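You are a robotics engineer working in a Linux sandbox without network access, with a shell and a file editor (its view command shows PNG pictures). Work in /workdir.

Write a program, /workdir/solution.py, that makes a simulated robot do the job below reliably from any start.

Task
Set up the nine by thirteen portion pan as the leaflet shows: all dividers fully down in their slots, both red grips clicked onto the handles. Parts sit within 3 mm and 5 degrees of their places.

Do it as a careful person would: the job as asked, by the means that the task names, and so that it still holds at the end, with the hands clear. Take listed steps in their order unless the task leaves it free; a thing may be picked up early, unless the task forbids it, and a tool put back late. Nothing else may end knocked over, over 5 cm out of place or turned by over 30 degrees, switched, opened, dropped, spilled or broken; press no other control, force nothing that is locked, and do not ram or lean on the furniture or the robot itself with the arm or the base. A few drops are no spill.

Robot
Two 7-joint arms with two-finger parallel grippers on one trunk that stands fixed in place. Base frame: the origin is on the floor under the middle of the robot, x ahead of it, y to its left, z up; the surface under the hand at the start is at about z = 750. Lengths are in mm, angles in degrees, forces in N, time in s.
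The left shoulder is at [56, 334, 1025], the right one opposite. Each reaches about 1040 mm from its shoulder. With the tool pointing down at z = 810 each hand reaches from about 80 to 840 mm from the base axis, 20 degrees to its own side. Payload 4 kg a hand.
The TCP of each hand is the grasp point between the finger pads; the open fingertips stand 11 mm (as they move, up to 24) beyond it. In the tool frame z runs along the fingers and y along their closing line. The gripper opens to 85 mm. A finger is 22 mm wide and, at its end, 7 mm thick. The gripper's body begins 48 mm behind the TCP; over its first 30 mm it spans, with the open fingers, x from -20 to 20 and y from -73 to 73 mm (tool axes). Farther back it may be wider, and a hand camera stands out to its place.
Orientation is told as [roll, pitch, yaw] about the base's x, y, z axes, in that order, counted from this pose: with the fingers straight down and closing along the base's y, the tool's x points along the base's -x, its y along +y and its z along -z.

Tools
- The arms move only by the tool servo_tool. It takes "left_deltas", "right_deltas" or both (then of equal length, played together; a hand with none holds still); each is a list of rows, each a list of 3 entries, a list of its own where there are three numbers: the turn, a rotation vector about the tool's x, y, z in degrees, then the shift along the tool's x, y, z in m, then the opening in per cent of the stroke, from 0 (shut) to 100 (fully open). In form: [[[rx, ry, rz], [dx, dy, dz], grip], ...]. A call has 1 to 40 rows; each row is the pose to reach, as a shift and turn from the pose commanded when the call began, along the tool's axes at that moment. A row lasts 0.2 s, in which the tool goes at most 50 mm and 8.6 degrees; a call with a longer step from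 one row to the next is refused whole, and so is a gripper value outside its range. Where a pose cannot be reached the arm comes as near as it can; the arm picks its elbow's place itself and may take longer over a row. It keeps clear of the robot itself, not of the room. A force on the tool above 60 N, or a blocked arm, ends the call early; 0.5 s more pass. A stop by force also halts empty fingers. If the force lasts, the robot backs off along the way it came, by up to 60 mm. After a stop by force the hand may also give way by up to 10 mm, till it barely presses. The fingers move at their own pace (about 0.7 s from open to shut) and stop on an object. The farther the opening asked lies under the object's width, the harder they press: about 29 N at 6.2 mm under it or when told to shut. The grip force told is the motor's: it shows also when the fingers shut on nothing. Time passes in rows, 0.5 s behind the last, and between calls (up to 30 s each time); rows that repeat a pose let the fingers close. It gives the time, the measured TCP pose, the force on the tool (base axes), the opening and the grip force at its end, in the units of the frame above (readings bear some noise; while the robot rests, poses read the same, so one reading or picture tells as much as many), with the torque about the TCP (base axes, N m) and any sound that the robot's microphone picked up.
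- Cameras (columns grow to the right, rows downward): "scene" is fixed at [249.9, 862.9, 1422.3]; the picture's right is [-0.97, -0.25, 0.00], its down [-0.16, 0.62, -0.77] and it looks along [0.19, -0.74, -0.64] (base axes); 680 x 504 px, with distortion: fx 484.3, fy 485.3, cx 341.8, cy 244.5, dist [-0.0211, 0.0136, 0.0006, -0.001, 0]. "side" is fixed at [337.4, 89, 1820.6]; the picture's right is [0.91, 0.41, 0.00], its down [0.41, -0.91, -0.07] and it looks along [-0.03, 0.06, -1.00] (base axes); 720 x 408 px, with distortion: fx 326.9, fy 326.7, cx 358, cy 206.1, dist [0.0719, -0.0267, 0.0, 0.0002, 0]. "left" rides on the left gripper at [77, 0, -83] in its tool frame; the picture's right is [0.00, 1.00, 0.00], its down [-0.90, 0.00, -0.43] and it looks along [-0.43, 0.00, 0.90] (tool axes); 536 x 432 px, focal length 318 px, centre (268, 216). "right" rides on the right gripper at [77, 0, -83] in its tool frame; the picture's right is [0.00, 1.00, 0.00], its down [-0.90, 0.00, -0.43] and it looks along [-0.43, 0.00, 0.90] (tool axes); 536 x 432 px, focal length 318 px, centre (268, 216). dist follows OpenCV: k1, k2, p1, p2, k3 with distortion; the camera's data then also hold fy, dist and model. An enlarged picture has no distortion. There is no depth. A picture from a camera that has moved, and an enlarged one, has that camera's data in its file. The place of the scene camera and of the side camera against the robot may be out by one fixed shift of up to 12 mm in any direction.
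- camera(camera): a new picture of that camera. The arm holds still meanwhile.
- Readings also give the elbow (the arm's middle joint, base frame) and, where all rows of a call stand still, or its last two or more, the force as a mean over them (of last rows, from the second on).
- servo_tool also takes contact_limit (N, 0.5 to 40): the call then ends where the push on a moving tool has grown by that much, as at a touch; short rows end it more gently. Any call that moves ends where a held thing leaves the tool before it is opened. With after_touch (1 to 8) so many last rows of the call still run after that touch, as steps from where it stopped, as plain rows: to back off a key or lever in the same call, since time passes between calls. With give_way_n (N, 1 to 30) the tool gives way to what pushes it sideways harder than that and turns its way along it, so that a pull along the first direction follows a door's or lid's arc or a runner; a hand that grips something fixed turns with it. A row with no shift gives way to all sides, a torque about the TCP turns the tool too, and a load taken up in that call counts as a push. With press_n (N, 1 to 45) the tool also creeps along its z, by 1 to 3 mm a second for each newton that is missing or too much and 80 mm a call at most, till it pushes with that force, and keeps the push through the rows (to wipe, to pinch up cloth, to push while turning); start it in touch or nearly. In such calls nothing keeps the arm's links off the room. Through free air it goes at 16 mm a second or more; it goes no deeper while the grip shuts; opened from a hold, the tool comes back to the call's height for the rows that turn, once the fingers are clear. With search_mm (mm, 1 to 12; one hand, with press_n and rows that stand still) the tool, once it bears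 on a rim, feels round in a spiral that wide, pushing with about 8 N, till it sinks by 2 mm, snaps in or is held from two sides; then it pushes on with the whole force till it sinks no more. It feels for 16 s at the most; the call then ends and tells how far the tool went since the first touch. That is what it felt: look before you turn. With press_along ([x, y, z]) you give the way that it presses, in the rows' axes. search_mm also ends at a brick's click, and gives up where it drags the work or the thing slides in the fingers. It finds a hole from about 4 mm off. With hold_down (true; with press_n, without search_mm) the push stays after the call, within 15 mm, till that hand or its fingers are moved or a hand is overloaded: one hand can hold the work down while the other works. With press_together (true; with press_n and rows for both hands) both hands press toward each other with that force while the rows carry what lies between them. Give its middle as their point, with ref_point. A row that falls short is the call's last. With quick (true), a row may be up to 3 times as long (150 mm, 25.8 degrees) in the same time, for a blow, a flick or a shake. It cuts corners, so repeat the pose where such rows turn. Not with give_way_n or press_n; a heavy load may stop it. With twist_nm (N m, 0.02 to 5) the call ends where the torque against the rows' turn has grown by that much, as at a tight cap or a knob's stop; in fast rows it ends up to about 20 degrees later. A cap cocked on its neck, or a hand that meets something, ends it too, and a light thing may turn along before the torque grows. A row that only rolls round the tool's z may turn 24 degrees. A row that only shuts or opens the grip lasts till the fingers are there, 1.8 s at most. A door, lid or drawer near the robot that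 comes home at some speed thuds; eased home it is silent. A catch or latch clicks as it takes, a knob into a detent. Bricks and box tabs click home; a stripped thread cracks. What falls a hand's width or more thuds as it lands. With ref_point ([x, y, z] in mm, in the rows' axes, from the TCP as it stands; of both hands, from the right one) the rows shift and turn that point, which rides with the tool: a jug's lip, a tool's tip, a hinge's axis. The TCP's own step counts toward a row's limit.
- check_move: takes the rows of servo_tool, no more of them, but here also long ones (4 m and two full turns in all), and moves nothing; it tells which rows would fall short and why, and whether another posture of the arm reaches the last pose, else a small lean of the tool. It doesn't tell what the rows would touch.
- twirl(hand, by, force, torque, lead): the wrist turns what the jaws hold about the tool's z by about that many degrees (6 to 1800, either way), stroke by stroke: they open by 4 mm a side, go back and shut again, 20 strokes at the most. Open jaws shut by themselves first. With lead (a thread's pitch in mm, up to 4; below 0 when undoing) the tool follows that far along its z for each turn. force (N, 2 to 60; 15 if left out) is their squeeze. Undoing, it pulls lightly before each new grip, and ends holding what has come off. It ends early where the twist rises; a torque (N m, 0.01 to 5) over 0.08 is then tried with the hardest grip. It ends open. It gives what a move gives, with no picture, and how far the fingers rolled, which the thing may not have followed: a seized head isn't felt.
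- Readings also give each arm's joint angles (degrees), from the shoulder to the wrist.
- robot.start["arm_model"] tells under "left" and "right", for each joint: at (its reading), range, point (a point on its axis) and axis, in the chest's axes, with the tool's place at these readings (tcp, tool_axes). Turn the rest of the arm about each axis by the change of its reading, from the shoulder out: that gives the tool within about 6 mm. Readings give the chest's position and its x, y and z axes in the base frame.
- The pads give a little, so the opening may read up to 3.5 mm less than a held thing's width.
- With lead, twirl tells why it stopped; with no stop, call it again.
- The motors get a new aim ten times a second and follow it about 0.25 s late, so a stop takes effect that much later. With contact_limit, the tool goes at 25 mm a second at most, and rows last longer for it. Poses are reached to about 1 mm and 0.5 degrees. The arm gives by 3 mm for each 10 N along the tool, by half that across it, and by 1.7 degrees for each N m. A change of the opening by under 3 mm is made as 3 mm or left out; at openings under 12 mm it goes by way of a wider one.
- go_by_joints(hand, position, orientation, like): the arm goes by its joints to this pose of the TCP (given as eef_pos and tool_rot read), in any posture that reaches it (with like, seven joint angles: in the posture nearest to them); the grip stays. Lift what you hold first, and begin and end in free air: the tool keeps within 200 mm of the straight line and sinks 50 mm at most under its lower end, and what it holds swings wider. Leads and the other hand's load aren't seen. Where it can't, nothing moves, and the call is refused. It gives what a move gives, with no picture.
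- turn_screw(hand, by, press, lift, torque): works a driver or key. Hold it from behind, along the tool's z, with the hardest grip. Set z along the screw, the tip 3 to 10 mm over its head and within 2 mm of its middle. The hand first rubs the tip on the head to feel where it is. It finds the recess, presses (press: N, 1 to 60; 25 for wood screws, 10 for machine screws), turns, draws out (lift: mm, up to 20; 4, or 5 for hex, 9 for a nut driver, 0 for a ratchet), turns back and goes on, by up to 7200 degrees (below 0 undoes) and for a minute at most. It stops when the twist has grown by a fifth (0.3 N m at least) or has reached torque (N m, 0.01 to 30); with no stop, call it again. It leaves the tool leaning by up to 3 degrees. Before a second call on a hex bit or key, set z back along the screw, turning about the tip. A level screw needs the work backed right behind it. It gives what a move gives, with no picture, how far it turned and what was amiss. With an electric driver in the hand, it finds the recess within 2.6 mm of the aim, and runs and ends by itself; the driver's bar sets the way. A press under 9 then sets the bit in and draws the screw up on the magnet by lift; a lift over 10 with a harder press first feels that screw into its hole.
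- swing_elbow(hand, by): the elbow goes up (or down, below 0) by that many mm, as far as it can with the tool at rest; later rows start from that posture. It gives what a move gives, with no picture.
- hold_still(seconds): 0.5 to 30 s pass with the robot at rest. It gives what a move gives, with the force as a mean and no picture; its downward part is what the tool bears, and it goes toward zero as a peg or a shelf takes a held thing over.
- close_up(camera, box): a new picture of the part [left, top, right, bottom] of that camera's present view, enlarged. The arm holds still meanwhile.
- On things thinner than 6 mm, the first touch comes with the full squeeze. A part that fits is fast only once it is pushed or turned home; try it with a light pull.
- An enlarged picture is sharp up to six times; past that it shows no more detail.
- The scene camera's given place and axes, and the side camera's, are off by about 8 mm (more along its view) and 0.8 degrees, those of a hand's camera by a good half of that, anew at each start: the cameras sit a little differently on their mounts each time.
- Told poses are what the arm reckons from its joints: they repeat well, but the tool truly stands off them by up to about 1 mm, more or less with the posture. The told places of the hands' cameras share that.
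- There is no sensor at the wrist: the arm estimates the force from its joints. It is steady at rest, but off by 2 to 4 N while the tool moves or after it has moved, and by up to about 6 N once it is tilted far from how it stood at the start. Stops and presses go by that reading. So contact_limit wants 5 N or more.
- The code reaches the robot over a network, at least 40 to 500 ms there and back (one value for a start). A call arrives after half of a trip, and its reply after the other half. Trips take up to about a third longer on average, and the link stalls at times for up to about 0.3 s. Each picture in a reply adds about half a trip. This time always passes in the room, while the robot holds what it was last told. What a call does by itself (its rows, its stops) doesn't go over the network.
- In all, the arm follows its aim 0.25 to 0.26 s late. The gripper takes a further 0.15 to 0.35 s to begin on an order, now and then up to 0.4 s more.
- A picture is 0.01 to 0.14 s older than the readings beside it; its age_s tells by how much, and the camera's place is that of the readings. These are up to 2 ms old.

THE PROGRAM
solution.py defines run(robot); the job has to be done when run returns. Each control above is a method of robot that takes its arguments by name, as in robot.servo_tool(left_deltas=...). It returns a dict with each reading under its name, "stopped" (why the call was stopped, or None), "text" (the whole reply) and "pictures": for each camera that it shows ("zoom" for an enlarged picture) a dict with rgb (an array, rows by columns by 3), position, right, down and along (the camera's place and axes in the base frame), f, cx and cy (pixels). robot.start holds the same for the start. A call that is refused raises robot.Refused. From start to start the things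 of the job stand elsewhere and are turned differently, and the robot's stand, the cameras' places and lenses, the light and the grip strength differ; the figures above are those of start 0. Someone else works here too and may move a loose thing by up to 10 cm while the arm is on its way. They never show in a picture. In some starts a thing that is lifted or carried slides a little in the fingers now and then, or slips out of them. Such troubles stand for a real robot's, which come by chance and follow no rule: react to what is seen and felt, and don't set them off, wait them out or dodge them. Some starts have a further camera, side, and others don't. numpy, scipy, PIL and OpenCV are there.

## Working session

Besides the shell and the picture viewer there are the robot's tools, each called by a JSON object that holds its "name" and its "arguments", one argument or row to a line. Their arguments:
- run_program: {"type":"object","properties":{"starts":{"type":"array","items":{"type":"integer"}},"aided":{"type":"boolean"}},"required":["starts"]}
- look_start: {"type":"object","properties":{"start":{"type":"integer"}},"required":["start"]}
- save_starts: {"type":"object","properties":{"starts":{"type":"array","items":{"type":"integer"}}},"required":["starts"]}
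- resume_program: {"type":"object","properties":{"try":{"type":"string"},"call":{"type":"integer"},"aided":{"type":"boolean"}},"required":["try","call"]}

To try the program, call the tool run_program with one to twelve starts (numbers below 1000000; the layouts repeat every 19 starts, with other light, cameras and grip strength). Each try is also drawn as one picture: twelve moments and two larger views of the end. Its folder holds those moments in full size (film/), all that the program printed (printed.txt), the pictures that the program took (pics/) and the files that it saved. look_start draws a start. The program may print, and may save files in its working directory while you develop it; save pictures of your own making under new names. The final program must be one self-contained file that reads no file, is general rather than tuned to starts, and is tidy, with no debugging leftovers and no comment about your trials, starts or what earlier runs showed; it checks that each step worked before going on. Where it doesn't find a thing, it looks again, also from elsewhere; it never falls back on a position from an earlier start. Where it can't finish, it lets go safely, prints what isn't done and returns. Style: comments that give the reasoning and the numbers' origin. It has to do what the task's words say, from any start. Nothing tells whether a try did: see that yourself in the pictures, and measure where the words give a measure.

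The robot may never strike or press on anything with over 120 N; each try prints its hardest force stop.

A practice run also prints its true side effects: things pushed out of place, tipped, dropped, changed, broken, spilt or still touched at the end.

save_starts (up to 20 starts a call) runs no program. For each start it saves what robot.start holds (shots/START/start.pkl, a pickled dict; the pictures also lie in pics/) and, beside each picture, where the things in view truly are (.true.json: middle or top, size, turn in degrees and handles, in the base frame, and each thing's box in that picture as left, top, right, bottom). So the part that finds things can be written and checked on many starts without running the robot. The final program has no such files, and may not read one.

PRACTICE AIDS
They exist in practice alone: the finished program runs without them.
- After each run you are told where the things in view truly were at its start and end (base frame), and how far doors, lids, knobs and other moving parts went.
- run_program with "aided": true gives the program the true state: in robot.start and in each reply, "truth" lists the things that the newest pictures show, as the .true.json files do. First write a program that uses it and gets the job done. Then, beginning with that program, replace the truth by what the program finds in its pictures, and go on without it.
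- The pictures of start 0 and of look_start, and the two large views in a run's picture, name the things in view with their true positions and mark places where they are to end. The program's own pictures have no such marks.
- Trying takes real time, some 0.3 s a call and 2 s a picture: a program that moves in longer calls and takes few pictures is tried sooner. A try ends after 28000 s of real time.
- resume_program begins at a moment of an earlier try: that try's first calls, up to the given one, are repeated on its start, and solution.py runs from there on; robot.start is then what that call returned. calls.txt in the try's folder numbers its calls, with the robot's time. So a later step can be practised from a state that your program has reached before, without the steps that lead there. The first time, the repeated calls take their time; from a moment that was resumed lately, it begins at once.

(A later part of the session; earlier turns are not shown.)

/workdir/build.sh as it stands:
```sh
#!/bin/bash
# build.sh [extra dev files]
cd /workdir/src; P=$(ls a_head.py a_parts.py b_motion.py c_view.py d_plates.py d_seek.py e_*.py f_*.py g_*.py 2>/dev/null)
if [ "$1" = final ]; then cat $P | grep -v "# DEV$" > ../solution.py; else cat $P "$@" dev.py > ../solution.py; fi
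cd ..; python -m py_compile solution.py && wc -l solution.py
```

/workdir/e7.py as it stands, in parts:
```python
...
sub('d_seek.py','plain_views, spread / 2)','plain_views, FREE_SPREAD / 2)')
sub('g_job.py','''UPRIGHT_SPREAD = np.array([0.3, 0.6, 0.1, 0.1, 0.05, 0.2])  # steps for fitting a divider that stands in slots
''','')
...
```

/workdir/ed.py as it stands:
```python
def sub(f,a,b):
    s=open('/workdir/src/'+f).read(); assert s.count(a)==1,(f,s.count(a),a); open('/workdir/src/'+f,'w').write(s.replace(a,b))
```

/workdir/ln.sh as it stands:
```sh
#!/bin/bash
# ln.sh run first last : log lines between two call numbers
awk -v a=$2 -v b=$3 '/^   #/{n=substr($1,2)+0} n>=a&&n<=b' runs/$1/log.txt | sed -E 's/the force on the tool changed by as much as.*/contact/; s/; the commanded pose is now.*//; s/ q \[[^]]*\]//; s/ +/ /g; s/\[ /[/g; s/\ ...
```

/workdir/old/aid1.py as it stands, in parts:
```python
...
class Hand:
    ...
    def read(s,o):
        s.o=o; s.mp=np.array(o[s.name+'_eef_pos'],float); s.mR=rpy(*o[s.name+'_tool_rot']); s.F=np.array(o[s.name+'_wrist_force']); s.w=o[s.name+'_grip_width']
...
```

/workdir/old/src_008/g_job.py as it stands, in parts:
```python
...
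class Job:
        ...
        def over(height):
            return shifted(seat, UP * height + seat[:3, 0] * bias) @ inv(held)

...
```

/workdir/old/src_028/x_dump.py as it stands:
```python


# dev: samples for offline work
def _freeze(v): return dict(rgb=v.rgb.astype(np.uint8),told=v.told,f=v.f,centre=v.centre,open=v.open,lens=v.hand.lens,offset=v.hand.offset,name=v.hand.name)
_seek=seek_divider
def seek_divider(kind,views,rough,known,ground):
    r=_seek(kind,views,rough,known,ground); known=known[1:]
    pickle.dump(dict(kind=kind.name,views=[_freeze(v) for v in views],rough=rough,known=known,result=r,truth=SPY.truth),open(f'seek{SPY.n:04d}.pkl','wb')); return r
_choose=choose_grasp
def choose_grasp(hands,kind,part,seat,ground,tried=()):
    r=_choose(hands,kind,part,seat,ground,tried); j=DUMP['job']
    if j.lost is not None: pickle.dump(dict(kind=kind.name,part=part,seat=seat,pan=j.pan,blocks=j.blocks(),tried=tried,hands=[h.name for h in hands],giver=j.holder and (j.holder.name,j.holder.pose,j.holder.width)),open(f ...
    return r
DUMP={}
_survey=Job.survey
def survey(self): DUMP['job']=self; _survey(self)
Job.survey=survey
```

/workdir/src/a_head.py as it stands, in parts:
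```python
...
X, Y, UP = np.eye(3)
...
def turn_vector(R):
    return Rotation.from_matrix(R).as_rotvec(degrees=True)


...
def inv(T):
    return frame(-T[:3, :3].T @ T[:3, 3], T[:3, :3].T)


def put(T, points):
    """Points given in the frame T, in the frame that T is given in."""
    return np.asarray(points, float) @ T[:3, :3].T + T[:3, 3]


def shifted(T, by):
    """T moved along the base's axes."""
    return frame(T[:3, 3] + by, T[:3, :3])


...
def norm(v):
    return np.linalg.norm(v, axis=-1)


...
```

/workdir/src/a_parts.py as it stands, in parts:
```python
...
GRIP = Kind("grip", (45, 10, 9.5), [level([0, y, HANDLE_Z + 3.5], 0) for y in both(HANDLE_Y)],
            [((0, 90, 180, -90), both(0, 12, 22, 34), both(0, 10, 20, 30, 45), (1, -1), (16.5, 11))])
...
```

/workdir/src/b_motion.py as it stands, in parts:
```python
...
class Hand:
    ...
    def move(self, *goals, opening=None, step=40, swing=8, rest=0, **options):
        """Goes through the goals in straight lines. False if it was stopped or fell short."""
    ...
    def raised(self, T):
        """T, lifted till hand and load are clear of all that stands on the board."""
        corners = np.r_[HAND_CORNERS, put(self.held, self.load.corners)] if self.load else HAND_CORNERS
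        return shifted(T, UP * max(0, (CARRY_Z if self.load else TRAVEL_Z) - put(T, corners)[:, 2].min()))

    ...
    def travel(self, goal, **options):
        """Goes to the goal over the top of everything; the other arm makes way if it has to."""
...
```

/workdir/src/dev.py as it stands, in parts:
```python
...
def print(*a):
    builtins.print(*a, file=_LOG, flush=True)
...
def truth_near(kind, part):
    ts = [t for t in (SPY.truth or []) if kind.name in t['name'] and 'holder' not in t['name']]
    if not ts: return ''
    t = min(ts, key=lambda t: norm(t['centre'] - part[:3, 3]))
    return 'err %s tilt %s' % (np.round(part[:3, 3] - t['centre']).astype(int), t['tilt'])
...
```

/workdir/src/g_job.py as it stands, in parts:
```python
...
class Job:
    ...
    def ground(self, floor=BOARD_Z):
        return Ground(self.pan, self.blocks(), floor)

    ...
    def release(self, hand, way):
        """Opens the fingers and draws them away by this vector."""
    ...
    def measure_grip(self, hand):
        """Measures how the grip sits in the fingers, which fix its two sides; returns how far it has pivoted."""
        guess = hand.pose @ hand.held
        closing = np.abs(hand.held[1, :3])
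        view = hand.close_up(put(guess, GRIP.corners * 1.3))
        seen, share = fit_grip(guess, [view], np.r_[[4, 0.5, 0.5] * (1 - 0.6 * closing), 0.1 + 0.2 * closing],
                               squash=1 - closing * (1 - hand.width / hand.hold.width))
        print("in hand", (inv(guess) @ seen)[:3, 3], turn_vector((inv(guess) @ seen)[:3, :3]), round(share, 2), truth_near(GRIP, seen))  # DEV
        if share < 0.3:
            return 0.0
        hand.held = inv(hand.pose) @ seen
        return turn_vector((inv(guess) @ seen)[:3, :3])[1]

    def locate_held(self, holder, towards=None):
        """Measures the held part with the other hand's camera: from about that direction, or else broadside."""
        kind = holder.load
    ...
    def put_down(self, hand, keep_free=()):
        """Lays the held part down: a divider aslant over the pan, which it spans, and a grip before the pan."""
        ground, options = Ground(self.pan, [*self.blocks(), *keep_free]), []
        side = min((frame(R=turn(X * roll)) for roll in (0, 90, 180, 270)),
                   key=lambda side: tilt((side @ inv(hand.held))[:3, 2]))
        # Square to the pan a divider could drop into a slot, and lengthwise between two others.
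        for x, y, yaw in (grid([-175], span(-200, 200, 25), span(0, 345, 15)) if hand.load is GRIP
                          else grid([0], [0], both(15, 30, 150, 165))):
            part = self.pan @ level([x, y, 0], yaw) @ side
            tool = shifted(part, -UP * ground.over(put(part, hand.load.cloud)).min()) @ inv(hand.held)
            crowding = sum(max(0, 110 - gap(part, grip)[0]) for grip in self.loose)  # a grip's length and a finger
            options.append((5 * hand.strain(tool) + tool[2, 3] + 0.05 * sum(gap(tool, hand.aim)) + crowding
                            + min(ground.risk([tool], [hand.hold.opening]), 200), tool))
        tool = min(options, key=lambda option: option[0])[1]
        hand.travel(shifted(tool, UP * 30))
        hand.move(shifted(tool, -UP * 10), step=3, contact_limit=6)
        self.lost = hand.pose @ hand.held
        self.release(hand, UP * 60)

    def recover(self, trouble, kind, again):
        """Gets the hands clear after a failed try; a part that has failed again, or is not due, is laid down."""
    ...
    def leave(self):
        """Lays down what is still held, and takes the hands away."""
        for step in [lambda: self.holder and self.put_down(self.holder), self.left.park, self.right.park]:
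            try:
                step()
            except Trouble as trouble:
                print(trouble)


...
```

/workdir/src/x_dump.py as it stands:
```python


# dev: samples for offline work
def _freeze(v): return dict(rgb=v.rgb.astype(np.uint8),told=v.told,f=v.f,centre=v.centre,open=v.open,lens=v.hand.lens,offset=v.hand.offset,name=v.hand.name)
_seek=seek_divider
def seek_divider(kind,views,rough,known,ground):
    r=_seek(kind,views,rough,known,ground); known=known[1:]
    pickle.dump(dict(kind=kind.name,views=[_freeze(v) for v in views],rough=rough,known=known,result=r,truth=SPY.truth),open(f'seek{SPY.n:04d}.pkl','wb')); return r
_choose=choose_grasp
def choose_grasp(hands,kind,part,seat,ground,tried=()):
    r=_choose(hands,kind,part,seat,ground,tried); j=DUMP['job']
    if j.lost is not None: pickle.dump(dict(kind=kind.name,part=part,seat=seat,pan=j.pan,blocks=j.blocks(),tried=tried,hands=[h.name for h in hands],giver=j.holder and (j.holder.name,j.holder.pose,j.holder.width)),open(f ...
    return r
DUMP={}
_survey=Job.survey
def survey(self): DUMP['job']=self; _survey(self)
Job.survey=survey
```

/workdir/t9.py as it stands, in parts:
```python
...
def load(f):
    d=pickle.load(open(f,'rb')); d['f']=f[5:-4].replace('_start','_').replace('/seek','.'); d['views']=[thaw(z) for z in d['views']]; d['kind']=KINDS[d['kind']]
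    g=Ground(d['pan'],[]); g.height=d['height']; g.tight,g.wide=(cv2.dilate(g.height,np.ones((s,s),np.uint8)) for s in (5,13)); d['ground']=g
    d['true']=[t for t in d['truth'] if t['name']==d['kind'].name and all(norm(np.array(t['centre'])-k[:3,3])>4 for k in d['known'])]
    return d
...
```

```bash
cd /workdir && cat src/a_parts.py src/c_view.py
```

```text
# ---------------------------------------------------------------- the gripper

TOOL_DOWN = np.diag([-1.0, 1.0, -1.0])  # the tool's axes at roll, pitch, yaw = 0
CAMERA_LEAN = 25.5                      # from the tool's z towards the fingers
CAMERA = frame([77, 0, -83], turn(-Y * CAMERA_LEAN) @ turn(UP * 90))  # right, down, along; in the tool's frame
PICTURE, FOCAL = np.array([536.0, 432.0]), 318.0
STROKE = 85.0
FINGER_HALF = 11.0


def pointing(yaw, lean=0):
    """Tool axes: fingers down, then leaned towards the camera's side."""
    return turn(UP * yaw) @ turn(Y * lean) @ TOOL_DOWN


def tip_length(width):
    """How far the fingertips stand beyond the TCP (felt on the board at these openings)."""
    return np.interp(width, [0, 16, 30, 46, 56, 66, 85], [24, 24.4, 23.7, 21.6, 19.7, 17.6, 11])


def from_corner(R):
    """From the lower corner of a leaning fingertip to the tip's middle, for these tool axes."""
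    return R[:, 0] * FINGER_HALF * np.sign(np.round(R[2, 0], 3))


def gripper_pieces(width):
    """The gripper as convex pieces (corner points, tool frame), measured in its camera's pictures."""
    tip, y = tip_length(width), width / 2
    shapes = [(FINGER_HALF, [(y, tip), (y + 7, tip), (y + 9, tip - 30), (y + 13, tip - 38), (y, tip - 38)]),
              (14, [(y, tip - 38), (y + 13, tip - 36), (y + 32, tip - 47), (y + 32, tip - 58), (y, tip - 52)]),
              (20, [(y + 1, tip - 42), (y + 14, tip - 42), (y + 32, tip - 55), (73, -68), (73, -95), (5, -95)])]
    pieces = [np.array([[s * x, side * a, b] for a, b in outline for s in (-1, 1)])
              for x, outline in shapes for side in (-1, 1)]
    return pieces + [grid((-22, 22), (-40, 40), (-80, -48)),      # palm
                     grid((-45, 45), (-45, 45), (-310, -78)),     # body and wrist
                     grid((-80, 80), (-45, 45), (-230, -105)),    # what stands out from them
                     grid((45, 102), (-20, 20), (-125, -74))]     # the camera


@functools.lru_cache(None)
def gripper_skin(width):
    """Points all over the gripper, closest on the fingers."""
    skin = []
    for piece, pitch in zip(gripper_pieces(width), [3, 3, 4, 4, 5, 5, 5, 14, 14, 6]):
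        for a, b, c in piece[ConvexHull(piece).simplices]:
            shares = np.linspace(0, 1, int(norm(np.array([b - a, c - a])).max() / pitch * 1.5) + 2)
            uv = grid(shares, shares)
            points = a + uv[uv.sum(1) < 1.001] @ [b - a, c - a]
            skin.append(np.c_[points, np.floor(points / pitch), np.full(len(points), pitch)])
    skin = np.concatenate(skin)
    thinned = skin[np.unique(skin[:, 3:], axis=0, return_index=True)[1], :3]
    return np.concatenate([thinned] + gripper_pieces(width))


# ---------------------------------------------------------------- the parts
# Sizes as measured in the hand cameras' pictures and by touch.

TABLE_Z = 750.0
BOARD_Z = TABLE_Z + 12
# The pan's frame lies on the board, under the pan's middle, with y from handle to handle.
RIM = np.array([116.0, 166.5])    # half sizes of the middle line of its 3 mm wall
RIM_TOP, PAN_FLOOR = 54.0, 4.0
BOARD_MIDDLE, BOARD_HALF = np.array([-50.0, -22, -6]), np.array([180.0, 420, 6])
BOARD_FRONT = BOARD_MIDDLE[0] - BOARD_HALF[0]  # the table ends here as well
LEAFLET_X = 150.0                 # at the nearest
HANDLE_Y, HANDLE_Z, HANDLE_HALF = 200.0, 46.5, 50.0
# A part's frame lies in its middle, with x along it and z to the side that ends on top.
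HALF_HEIGHT, HALF_THICK = 23.0, 1.0
RACK_TOP = BOARD_Z + 54           # top edge of a divider that stands in its rack
LONG_AT = (np.arange(3) - 1) * 229 / 4      # the slots divide the inside evenly
SHORT_AT = (np.arange(6) - 2.5) * 330 / 7


class Hold:
    """A way to hold a part; pose is the tool's in the part's frame.

    roll is the side that the fingers come from (0: its top), along their place on it,
    lean their slant lengthwise, and depth how far past that side the tips reach.
    """

    def __init__(self, size, roll, along, lean, facing, depth, width=None):
        self.roll, self.along, self.lean, self.depth = roll, along, lean, depth
        across, towards = size[[2, 1]] if roll % 180 else size[[1, 2]]
        self.width = 2 * across if width is None else width
        self.pinch = self.width > 40  # a divider from edge to edge
        self.shallow = self.pinch and depth < 3  # and off what it lies flat on
        self.opening = self.width + (10 if self.pinch else 14)
        self.closed = self.width - 9 if self.pinch else 0  # the full squeeze needs 6.2 mm
        side, R = turn(X * roll), pointing(180 if facing > 0 else 0, lean)
        tips = np.array([along, 0, towards - depth]) + from_corner(R) * [self.shallow, 0, 1]
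        self.pose = frame(side @ (tips - R[:, 2] * tip_length(self.width)), side @ R)
        self.middle = side @ [along, 0, towards - depth / 2]  # of what the pads cover


class Kind:
    """One sort of part: its half sizes, its places in the pan's frame, and the ways to hold it."""

    def __init__(self, name, size, slots, holds):
        self.name, self.size, self.half, self.slots = name, np.array(size), size[0], slots
        self.corners = grid(*[(-v, v) for v in size])
        # Points all through it, short of its sides by what a measured pose may be off.
        self.cloud = grid(*[np.linspace(-v, v, int(v / 1.5) + 1) for v in np.maximum(self.size - 2.5, 0)])
        self.holds = [Hold(self.size, *row) for rows in holds for row in itertools.product(*rows)]


class Divider(Kind):
    """A notched sheet; points and outward sample its outline, and places are where the fingers may sit."""

    def __init__(self, name, length, notches, notch_side, slots, pitch, places):
        a, h = length / 2, HALF_HEIGHT
        unbroken = [at for at in both(0, 6, 12, 18, 26) if np.abs(notches - at).min() > 10]
        super().__init__(name, (a, HALF_THICK, h), slots, [
            ((0, 180), places, (-20, -10, 0, 5, 10, 15, 20, 25, 35), (1, -1), (25, 15)),
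            ((90, -90), both(0, 6, 12, 18, 26, 36, 50), both(0, 12, 24), (1, -1), [11]),
            # Flat fingertips slide over a 2 mm edge; their corners hold it, the better the more they lean.
            ((90, -90), unbroken, both(15, 25, 35), (1, -1), [2])])
        self.pitch = pitch  # in its rack
        corners = [(-a + 3, h), (-a, h - 3), (-a, 3 - h), (3 - a, -h),
                   (a - 3, -h), (a, 3 - h), (a, h - 3), (a - 3, h)]
        for at in notches[::-1]:  # 3.2 wide, half the height deep, with a 9.5 wide mouth
            corners += [(at + 4.75, h), (at + 1.6, h - 5), (at + 1.6, 0),
                        (at - 1.6, 0), (at - 1.6, h - 5), (at - 4.75, h)]
        points, outward = [], []
        for (x0, z0), (x1, z1) in zip(corners, corners[1:] + corners[:1]):
            size = np.hypot(x1 - x0, z1 - z0)
            # The few edges across the divider are sampled closely: only they fix it lengthwise.
            count = int(size / (6 if z0 == z1 else 2.5))
            for share in (np.arange(count) + 0.5) / max(count, 1):
                points.append([x0 + share * (x1 - x0), 0, (z0 + share * (z1 - z0)) * notch_side])
                outward.append([(z1 - z0) / size, 0, (x0 - x1) / size * notch_side])
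        self.points, self.outward = np.array(points), np.array(outward)
        self.lengthwise = np.abs(self.outward[:, 0]) < 0.01


# The slots are listed from far to near as seen from the rack, so nothing is carried over a filled one.
LONG = Divider("long divider", 328, SHORT_AT, 1,
               [level([x, 0, PAN_FLOOR + HALF_HEIGHT], 90) for x in LONG_AT[::-1]],
               40, both(0, 14, 30, 47, 62, 94, 125))
SHORT = Divider("short divider", 227, LONG_AT, -1,
                [level([0, y, PAN_FLOOR + HALF_HEIGHT], 0) for y in SHORT_AT[::-1]],
                30, both(0, 12, 21, 28.6, 36, 57, 80))
# Clicked on, a grip's middle is 3.5 mm over the handle's wire.
GRIP = Kind("grip", (45, 10, 9.5), [level([0, y, HANDLE_Z + 3.5], 0) for y in both(HANDLE_Y)],
            [((0, 90, 180, -90), both(0, 12, 22, 34), both(0, 10, 20, 30, 45), (1, -1), (16.5, 11))])
# Its section as three convex pieces (y, z): the rounded back and the channel's two lips.
GRIP_PIECES = [np.array([[x, y, z] for y, z in section for x in (-45, 45)]) for section in (
    [(-10, 1.2), (10, 1.2), (9, 6.5), (5, 9.5), (-5, 9.5), (-9, 6.5)],
    [(-10, -9.5), (-4.8, -9.5), (-3.3, -7), (-3.3, 8), (-9, 6.5), (-10, 1.2)],
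    [(10, -9.5), (4.8, -9.5), (3.3, -7), (3.3, 8), (9, 6.5), (10, 1.2)])]
# Where the channel is open: the way it faces, and its corners.
GRIP_MOUTHS = [(s * X, grid([45 * s], (-3.5, 3.5), (-9.5, 1.2))) for s in (-1, 1)] + [
    (-UP, grid((-45, 45), (-3.5, 3.5), [-9.5]))]


# ---------------------------------------------------------------- pictures

class View:
    """A hand camera's picture, with the camera's place.

    hand.lens corrects the told camera: a shift and a turn in its own axes, and
    the focal length in per cent.
    """

    def __init__(self, picture, hand):
        self.hand = hand
        self.rgb = picture["rgb"].astype(np.float32)
        axes = np.array([picture["right"], picture["down"], picture["along"]]).T
        self.told = frame(picture["position"], Rotation.from_matrix(axes).as_matrix())
        self.f = picture["f"]
        self.centre = np.array([picture["cx"], picture["cy"]]) - 0.5  # pixel middles are whole numbers here
        self.size = np.array(self.rgb.shape[1::-1])
        self.warmth = self.rgb[..., 0] - self.rgb[..., 2]  # wood is warm, pan and steel are not
        # Edge strengths are taken on the root of the brightness, which evens out the grain.
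        root = cv2.GaussianBlur(np.sqrt(self.rgb + 4), (0, 0), 0.8)
        self.slopes = np.dstack([cv2.Sobel(root, -1, 1, 0, scale=1 / 8), cv2.Sobel(root, -1, 0, 1, scale=1 / 8)])
        self.open = np.ones(self.rgb.shape[:2], np.uint8)
        self.hide(hand, 6)

    def cover(self, corners):
        """Takes what a convex thing with these corners covers out of the picture."""
        local = put(inv(self.camera()), corners)
        if local[:, 2].max() > 5:
            pixels = self.centre + self.f * local[:, :2] / np.maximum(local[:, 2:], 5)
            hull = cv2.convexHull(np.clip(pixels, -2e4, 2e4).astype(np.int32))
            cv2.fillConvexPoly(self.open, hull, 0)
            cv2.polylines(self.open, [hull], True, 0, 7)
        return self

    def hide(self, hand, count=None):
        """Takes that hand's gripper, or the first pieces of it, out of the picture."""
        for piece in gripper_pieces(hand.width)[:count]:
            self.cover(put(hand.pose, piece))
        return self

    def without(self, corners):
        view = copy.copy(self)
        view.open = self.open.copy()
        return view.cover(corners)

    def without_edges(self, boxes):
        """A copy without the long edges of these boxes, given by their corners."""
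        view = copy.copy(self)
        view.open = self.open.copy()
        for corners in boxes:
            pixels = np.clip(np.rint(self.pixels(corners)), -2e4, 2e4).astype(int).tolist()
            for i, j in itertools.product(range(8), (1, 2, 4)):
                if i & j and norm(corners[i] - corners[i - j]) > 80:
                    cv2.line(view.open, pixels[i], pixels[i - j], 0, 3)
        return view

    def camera(self, lens=None):
        return nudged(shifted(self.told, self.hand.offset), self.hand.lens if lens is None else lens)

    @property
    def eye(self):
        return self.camera()[:3, 3]

    def focal(self, lens=None):
        return self.f * (1 + (self.hand.lens if lens is None else lens)[6] / 100)

    def pixels(self, points, lens=None):
        local = put(inv(self.camera(lens)), points)
        return self.centre + self.focal(lens) * local[..., :2] / np.maximum(local[..., 2:], 1)

    def rays(self, pixels):
        flat = (np.asarray(pixels) - self.centre) / self.focal()
        return unit(np.concatenate([flat, np.ones_like(flat[..., :1])], -1) @ self.camera()[:3, :3].T)

    def on_level(self, pixels, z):
        rays = self.rays(pixels)
        return self.eye + rays * ((z - self.eye[2]) / np.minimum(rays[..., 2:], -1e-3))

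    def shows(self, pixels):
        """Which of the pixels lie in the picture and are not covered."""
        inside = ((pixels > 2) & (pixels < self.size - 3)).all(-1)
        u, v = np.moveaxis(np.clip(pixels + 0.5, 0, self.size - 1).astype(int), -1, 0)
        return inside & (self.open[v, u] > 0)

    def normals(self, points, tangents):
        """The pixels of points on edges, and unit vectors across these edges in the picture."""
        pixels = self.pixels(points)
        along = unit(self.pixels(points + tangents) - pixels)
        return pixels, np.stack([along[..., 1], -along[..., 0]], -1)

    def from_above(self, image, origin, shape, scale, z):
        """The image redrawn as a map of the level z (rows along x), and where that map is valid."""
        cells = np.stack(np.meshgrid(np.arange(shape[0]), np.arange(shape[1]), [0], indexing="ij"), -1)[:, :, 0]
        pixels = self.pixels(cells * scale + [origin[0], origin[1], z])
        return sample(image, pixels), self.shows(pixels)


def sample(image, pixels):
    """The image's values at any array of pixel places, interpolated."""
    flat = pixels.reshape(-1, 2).astype(np.float32)
    rows = np.concatenate([flat, np.zeros((-len(flat) % 1024, 2), np.float32)]).reshape(-1, 1024, 2)
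    values = cv2.remap(image, rows, None, cv2.INTER_LINEAR, borderMode=cv2.BORDER_REPLICATE)
    return values.reshape(-1, *image.shape[2:])[:len(flat)].reshape(*pixels.shape[:-1], *image.shape[2:])


def peaks(profiles, offsets):
    """Place and height of each row's maximum; the height is 0 where that lies at the row's end."""
    rows, best = np.arange(len(profiles)), profiles.argmax(1)
    k = np.clip(best, 1, len(offsets) - 2)
    a, b, c = profiles[rows, k - 1], profiles[rows, k], profiles[rows, k + 1]
    place = offsets[k] + (offsets[1] - offsets[0]) * np.clip(0.5 * (a - c) / np.minimum(a - 2 * b + c, -1e-9), -1, 1)
    return place, np.where(k == best, b, 0)


# ---------------------------------------------------------------- the pan

def rim_samples():
    """Points on the rim's middle line and the outward direction at each, in the pan's frame."""
    points, outward = [], []
    for axis, side in itertools.product((0, 1), (-1, 1)):
        reach = RIM[1 - axis] - 14  # short of the rounded corners
        for along in np.linspace(-reach, reach, int(reach / 3)):
            outward.append(np.eye(3)[axis] * side)
            points.append(outward[-1] * RIM[axis] + np.eye(3)[1 - axis] * along + UP * (RIM_TOP - 1.5))
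    return np.array(points), np.array(outward)


RIM_POINTS, RIM_OUTWARD = rim_samples()


class RimEdges:
    """Where a picture shows the step from the dark pan to the wood, near the rim of a guessed pose."""

    def __init__(self, view, pan, reach):
        eye = put(inv(pan), view.eye)
        tangents = np.cross(UP, RIM_OUTWARD)
        # The rim is round, so its outline lies beside its middle line, square to the line of sight.
        aside = unit(np.cross(tangents, eye - RIM_POINTS))
        points = RIM_POINTS + 1.3 * aside
        pixels, normals = view.normals(put(pan, points), tangents @ pan[:3, :3].T)
        normals *= np.sign(((view.pixels(put(pan, points + aside)) - pixels) * normals).sum(1))[:, None]
        offsets = np.arange(-reach - 3, reach + 3.01, 0.5)
        along = np.stack([-normals[:, 1], normals[:, 0]], 1)[:, None, None] * np.arange(-2, 3)[:, None]
        places = pixels[:, None, None] + offsets[:, None, None] * normals[:, None, None] + along
        rise = ndimage.gaussian_filter1d(sample(view.warmth, places).mean(2), 1.5, axis=1, order=1) * 2
        place, height = peaks(rise[:, 6:-6], offsets[6:-6])
        # A wall that is seen from outside mirrors the wood and has no such step.
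        expected = view.shows(pixels) & (((eye - RIM_POINTS) * RIM_OUTWARD).sum(1) < 25)
        found = expected & (height > 3)
        self.view, self.expected = view, np.abs(RIM_OUTWARD[expected, :2]).sum(0)  # on the long and the short walls
        self.points, self.outward = points[found], RIM_OUTWARD[found]
        self.pixels, self.normals = (pixels + place[:, None] * normals)[found], normals[found]

    def misses(self, pan, lens=None):
        return ((self.view.pixels(put(pan, self.points), lens) - self.pixels) * self.normals).sum(1)


def slid(pose, d):
    """The pose moved by d = (x, y, yaw) in its own level."""
    return pose @ level([d[0], d[1], 0], d[2])


def solve(residuals, count, scatter=0.3):
    """Least squares that gives little weight to misses beyond the scatter (pixels)."""
    return least_squares(residuals, np.zeros(count), loss="soft_l1", f_scale=scatter, max_nfev=12).x


def fit_pan(view, guess, reach=8):
    """The pan's pose in this picture, or None if its rim is not near the guess."""
    pan = guess
    for width in (reach, 3, 2):
        edges = RimEdges(view, pan, width)
        if len(edges.points) < 20:
            return None
        # A side that is not in view leaves the guess as it is.
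        pan = slid(pan, solve(lambda d: np.r_[edges.misses(slid(pan, d)), 0.15 * d], 3))
    # A pan that has slid along two of its walls still fits those, so each pair has to agree on its own.
    edges = RimEdges(view, pan, 2)
    good = np.abs(edges.outward[np.abs(edges.misses(pan)) < 0.7, :2]).sum(0)
    return pan if (good > np.maximum(10, 0.4 * edges.expected)).all() else None


def search_pan(view):
    """A rough pose of the pan: the rectangle of its size that is cool inside and warm all round."""
    scale, origin, shape = 3.0, np.array([100.0, -600.0]), (290, 420)
    hue = view.warmth / (view.rgb[..., 0] + view.rgb[..., 2] + 20)
    warm, valid = view.from_above(np.clip(hue, 0.05, 0.25) / 0.2, origin, shape, scale, BOARD_Z + RIM_TOP)
    best, pad = (0.0, None), 80
    padded, seen = np.pad(warm, pad), np.pad(valid, pad)
    for yaw in range(-60, 61, 2):
        sides = []
        for outward in (X, -X, Y, -Y):
            middle = RIM_POINTS[RIM_OUTWARD @ outward > 0][::2]
            steps = np.zeros(shape, np.float32)
            for point in middle:
                (a, b), (c, d) = (np.rint((turn(UP * yaw) @ (point + outward * k))[:2] / scale).astype(int) + pad
                                  for k in (7, -5))
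                outer, inner = np.s_[a:a + shape[0], b:b + shape[1]], np.s_[c:c + shape[0], d:d + shape[1]]
                steps += (padded[outer] - padded[inner]) * (seen[outer] & seen[inner])
            sides.append(steps / len(middle))
        score = np.sort(sides, 0)[1:3].mean(0) + np.mean(sides, 0)  # one side may be hidden
        if score.max() > best[0]:
            cell = np.unravel_index(score.argmax(), shape)
            best = (score.max(), level([*(origin + scale * np.array(cell)), BOARD_Z], yaw))
    return best[1] if best[0] > 0.6 else None


def calibrate(hand, views, pan):
    """Fits the hand's lens to several views of the rim, and returns the pan's pose.

    The priors: the mount is off by some 5 mm and 0.5 degrees, and each single
    reading of the arm by some 0.3 mm and 0.06 degrees.
    """
    mount = 0.3 / np.array([3, 3, 8, 0.5, 0.5, 0.5, 0.3])
    reading = 0.3 / np.array([0.3, 0.3, 0.3, 0.06, 0.06, 0.06])
    own = np.zeros((len(views), 6))
    # A mount that is 10 mm off puts the rim up to 25 pixels off in the turned views.
    for reach in (28, 16, 10, 5, 3, 3):
        edges = [RimEdges(view, pan, reach) for view in views]

        def residuals(d):
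            lens, each = hand.lens + d[3:10], own + d[10:].reshape(-1, 6)
            misses = [e.misses(slid(pan, d), lens + np.r_[extra, 0]) for e, extra in zip(edges, each)]
            return np.concatenate(misses + [mount * lens, (reading * each).ravel()])

        d = solve(residuals, 10 + own.size, reach / 10)
        pan, hand.lens, own = slid(pan, d), hand.lens + d[3:10], own + d[10:].reshape(-1, 6)
    if any(fit_pan(view, pan, 3) is None for view in views):
        raise Trouble(f"the {hand.name} camera's views of the pan do not agree")
    return pan
```

```bash
cd /workdir && ./ln.sh 028_start147 560 600 170; python rp.py 3 400 028_start147:568,574,576
```

```text
 #560 1285s l [367.8 227.4 940.1] [0 16 -150] F [0 1 2] w 85.1 
 #561 close_up left [161, 72, 370, 240] 
 #562 1289s l [388.7 348.1 919.3] [32 -12 -149] F [-1 0 1] w 85.1 
 #563 close_up left [162, 73, 353, 227] 
 #564 1295s r [421.2 -601.5 1058.7] [0 0 180] F [1 2 -1] w 85.1 
 #565 1300s l [408.9 174.9 929.7] [-15 -24 121] F [1 -1 1] w 85.1 
 #566 close_up left [159, 49, 397, 241] 
rolls [(0.0, 0.86, 0.33), (-1.0, 0.58, 0.69), (-0.0, 0.6, 0.09), (1.0, 0.75, 2.68), (0.0, 0.86, 0.33), (-1.0, 0.58, 0.69), (-0.0, 0.6, 0.1), (1.0, 0.75, 2.67)]
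SEEN grip [-185.5 62.7 8.7] x [0. -1. -0.] z [0. -0. 1.] 0.75 err [-1 0 0] tilt 0
PICK grip left [409.4 255.8 770.7] {'roll': 0, 'along': 0, 'lean': 0, 'depth': 16.5, 'skew': 0}
 #567 1308s l [413. 254.7 842.7] [2 0 91] F [0 -1 0] w 33.6 
 #568 close_up left [127, 97, 413, 327] 
last look [-0.4 0.4 -0. ] 0.89
 #569 1309s l [412.8 255.7 824. ] [2 0 91] F [0 1 1] w 33.6 
 #570 1312s l [411.5 255.3 787.6] [2 0 91] F [1 1 1] w 33.6 cl7 
 #571 1313s l [411.9 255.3 788. ] [2 0 91] F [2 0 2] w 19.6 
 #572 1315s l [411.1 255.8 869.2] [2 0 91] F [0 -1 1] w 19.6 
 #573 1319s l [593.8 395.4 866.3] [0 0 -179] F [0 0 2] w 19.6 
 #574 close_up left [91, 123, 444, 408] 
in hand [-29.1 1.1 -2.6] [0. 0. -5.1] 0.63 err [25 -2 -4] tilt 2
 #575 1322s l [623.4 396.8 848.5] [0 0 -174] F [2 1 0] w 19.6 
 #576 close_up left [120, 184, 427, 432] 
in hand [-28. 0.5 0.5] [0. -1.1 0.2] 0.91 err [-4 0 -3] tilt 2
 #577 1326s l [651.5 396.1 843.8] [0 -1 -174] F [1 0 2] w 20.4 
 #578 1332s l [652.1 396.8 837.3] [0 -1 -175] F [0 1 6] w 20.4 cl28 ["stopped in row 26 (left hand): contact
clicks 0 5.474695053846631
 #579 close_up left [131, 215, 400, 432] 
in hand [1.8 -0.1 0.7] [0. 0. 0.3] 0.73 err [-1 0 -5] tilt 2
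 #580 1334s l [650.8 396.1 836.1] [0 -1 -175] F [1 1 3] w 34.4 
 #581 1336s l [651.1 395.5 896.3] [0 -1 -175] F [0 0 0] w 34.4 
 #582 1338s l [633. 393.4 984. ] [0 -14 -180] F [1 -1 1] w 85.1 
 #583 close_up left [149, 57, 383, 245] 
 #584 1344s l [499.5 349.3 955.9] [36 -7 -57] F [0 1 1] w 85.1 
 #585 close_up left [163, 72, 352, 225] 
CHECK [2.9 0.2 4.8] [-2. -6.2 0.9] 0.78 err [0 0 0] tilt 11
 #586 1347s l [568.5 394.6 900.5] [0 0 -30] F [1 0 1] w 0.0 
 #587 1351s l [568. 394.4 850.3] [0 0 -30] F [0 0 3] w 0.0 cl8 
 #588 1356s l [569.3 393.4 848.2] [0 -1 -30] F [-1 -2 6] w 0.0 cl30 ["stopped in row 23 (left hand): contact
PRESS left -25 2.7
 #589 1357s l [568.3 393.9 896.6] [0 0 -29] F [1 0 -1] w 0.0 
 #590 1359s l [592.9 395.5 898.7] [0 1 -29] F [0 -1 2] w 0.0 
 #591 1362s l [592.9 395.6 851.4] [0 0 -29] F [0 0 5] w 0.0 cl8 
 #592 1367s l [594.3 396.6 851.4] [0 0 -29] F [1 -1 4] w 0.0 cl30 ["stopped in row 20 (left hand): contact
PRESS left 0 5.9
 #593 1368s l [593.1 395.8 900.1] [0 1 -29] F [0 0 1] w 0.0 
 #594 1370s l [617.8 393.8 898.6] [0 1 -29] F [1 1 1] w 0.0 
 #595 1373s l [616.5 393.7 854.2] [0 1 -29] F [0 0 2] w 0.0 cl8 ["stopped in row 13 (left hand): contact
 #596 1378s l [618.8 396.8 853.8] [0 0 -30] F [-2 -1 5] w 0.0 cl30 ["stopped in row 23 (left hand): contact
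PRESS left 25 8.3
 #597 1380s l [618.2 397. 901.9] [0 0 -29] F [0 -1 2] w 0.0 
the grip is not home in its place; trying again
 #598 1386s l [532. 225.2 1032.3] [0 26 -180] F [-1 0 2] w 85.1 
 #599 camera left 
pan moved [0.8 -0. ] -0.15
 #600 1388s l [424.3 193.4 1081.8] [0 15 -180] F [0 0 1] w 85.1 
```

View /workdir/v/a.png

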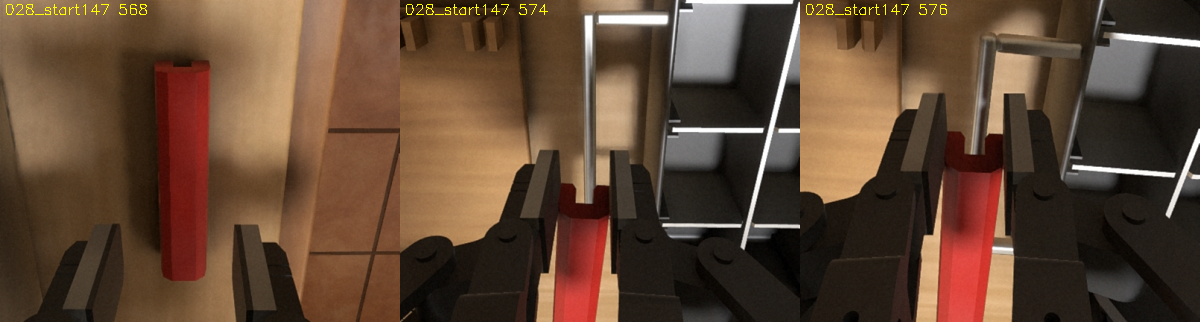

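```bash
cd /workdir && python - <<'EOF'
from ed import sub
sub('g_job.py','''        print("in hand", (inv(guess) @ seen)[:3, 3], turn_vector((inv(guess) @ seen)[:3, :3]), round(share, 2), truth_near(GRIP, seen))  # DEV
        if share < 0.3:
            return 0.0
        hand.held = inv(hand.pose) @ seen
        return turn_vector((inv(guess) @ seen)[:3, :3])[1]
''','''        print("in hand", (inv(guess) @ seen)[:3, 3], turn_vector((inv(guess) @ seen)[:3, :3]), round(share, 2), truth_near(GRIP, seen))  # DEV
        change = inv(guess) @ seen
        # It may slide far lengthwise; crosswise, by about its width, it would have left the pads.
        if share < 0.3 or norm(change[1:3, 3]) > 16:
            return 0.0
        hand.held = inv(hand.pose) @ seen
        return turn_vector(change[:3, :3])[1]
''')
sub('g_job.py','''        tool = min(options, key=lambda option: option[0])[1]
        hand.travel(shifted(tool, UP * 30))
        hand.move(shifted(tool, -UP * 10), step=3, contact_limit=6)
        self.lost = hand.pose @ hand.held
        self.release(hand, UP * 60)
''','''        hand.travel(hand.raised(min(options, key=lambda option: option[0])[1]))
        self.set_down(hand)

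    def set_down(self, hand):
        """Lowers the held part and lets it go; the whole way is felt, as it may have shifted in the fingers."""
        low = shifted(hand.aim, -UP * self.ground().over(put(hand.pose @ hand.held, hand.load.cloud)).min())
        if hand.move(shifted(low, UP * 20), step=5, contact_limit=12):
            hand.move(shifted(low, -UP * 10), step=3, contact_limit=6)
        self.lost = hand.pose @ hand.held
        self.release(hand, UP * 60)
''')
sub('g_job.py','''        for step in [lambda: self.holder and self.put_down(self.holder), self.left.park, self.right.park]:
            try:''','''        for step in (lambda: self.recover(None, None, True), lambda: self.holder and self.set_down(self.holder),
                     self.left.park, self.right.park):
            try:''')
EOF
grep -n "def hangs_free" -B18 -A14 src/g_job.py; cat src/x_force.py src/x_loop.py
```

```text
264-        print("PICK", kind.name, hand.name, part[:3, 3], dict(roll=hold.roll, along=hold.along, lean=hold.lean, depth=hold.depth, skew=round(grasp.skew)))  # DEV
265-        stray = self.lost is not None
266-        self.take(grasp, kind, part)
267-        self.misfit, self.clicks = False, self.link.clicks
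268-        stops = [shifted(hand.aim, shift) for shift in way_out(hand, part, ground)] if stray else []
269-        low = (stops or [hand.aim])[-1]
270-        print("WAY OUT", [(T - hand.aim)[:3, 3] for T in stops])  # DEV
271-        free = hand.move(*stops, hand.raised(low), step=15, rest=1, **({"contact_limit": 20} if stray else {}))
272-        # A divider that is hooked under a handle would draw the pan along, and the pan is too light to be felt.
273-        if free and stray and kind is not GRIP and ground.roofed(put(part, kind.cloud)):
274-            free = self.hangs_free(hand, ground)
275-        if not free:
276-            hand.move(shifted(hand.aim, UP * min(0, low[2, 3] - hand.aim[2, 3])), step=5, contact_limit=8)
277-            self.lost = hand.pose @ hand.held
278-            self.tried.append(part @ grasp.pose)
279-            self.release(hand, -50 * hand.aim[:3, 2])
280-            raise Trouble(f"the {kind.name} is caught under something")
281-
282:    def hangs_free(self, hand, ground):
283-        """Whether the lifted divider is seen to be clear; one that is hooked pivots, or pries the fingers open."""
284-        if hand.width > hand.hold.width + 2.5:
285-            return False
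286-        try:
287-            part = self.locate_held(hand)
288-        except Dropped:
289-            raise
290-        except Trouble:
291-            return False
292-        return ground.over(put(part, hand.load.cloud), ground.wide).min() > -3
293-
294-    def drag(self, kind, part, ground):
295-        """Presses on a part that leaves no room for the fingers, and draws it into the open."""
296-        hand, tool, width, shift = choose_drag(self.hands, kind, part, ground, self.drags)


# dev: forced drops
DROP = dict(armed=False, left=0)
def freeze(v): return dict(rgb=v.rgb.astype(np.uint8),told=v.told,f=v.f,centre=v.centre,open=v.open,lens=v.hand.lens,offset=v.hand.offset,name=v.hand.name)
_init=Job.__init__
def init(self,robot):
    global JOB,RNG
    _init(self,robot); JOB=self; RNG=np.random.default_rng(int(robot.start['pictures']['left']['rgb'].sum())+SEED)
Job.__init__=init
def arm(kind):
    DROP.update(armed=True,left=float(RNG.uniform(*RANGE[kind.name])),kind=kind)
def hook(spy,name,kw):
    if name!='servo_tool' or not DROP['armed']: return
    h=JOB.left if 'left_deltas' in kw else JOB.right
    if h.load is not DROP['kind'] or h.other.load: return
    rows=kw[h.name+'_deltas']; last=np.zeros(3)
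    for k,r in enumerate(rows):
        DROP['left']-=np.linalg.norm(np.array(r[1])*1000-last); last=np.array(r[1])*1000
        if DROP['left']<0:
            new=[list(q) for q in rows[:k+2]]; new+=[list(new[-1]) for _ in range(3)]
            for q in new[k:]: q[2]=(h.hold.width+7)/.85
            new+=[[new[-1][0],new[-1][1],0.0] for _ in range(5)]
            kw[h.name+'_deltas']=new[:40]; kw.pop('contact_limit',None); DROP['armed']=False; print('FORCED DROP row',k,'of',len(rows)); return
def dev_setup(spy): spy.hook=hook
SEED=6
RANGE={'long divider':(20,330),'short divider':(20,330),'grip':(20,200)}
_fill=Job.fill
PLAN={}
def fill(self,kind,slot):
    if not PLAN: PLAN.update({LONG:set(RNG.choice(3,1)),SHORT:set(RNG.choice(6,2,False)),GRIP:set(RNG.choice(2,1))})
    if sum(k is kind for k,_ in self.done) in PLAN[kind]: arm(kind)
    _fill(self,kind,slot); DROP['armed']=False
Job.fill=fill
```

```bash
cd /workdir && ./build.sh x_dump.py x_force.py x_loop.py && python -c "import ast;ast.parse(open('solution.py').read())" && cp -r src old/src_032b
```

```text
2418 solution.py
```

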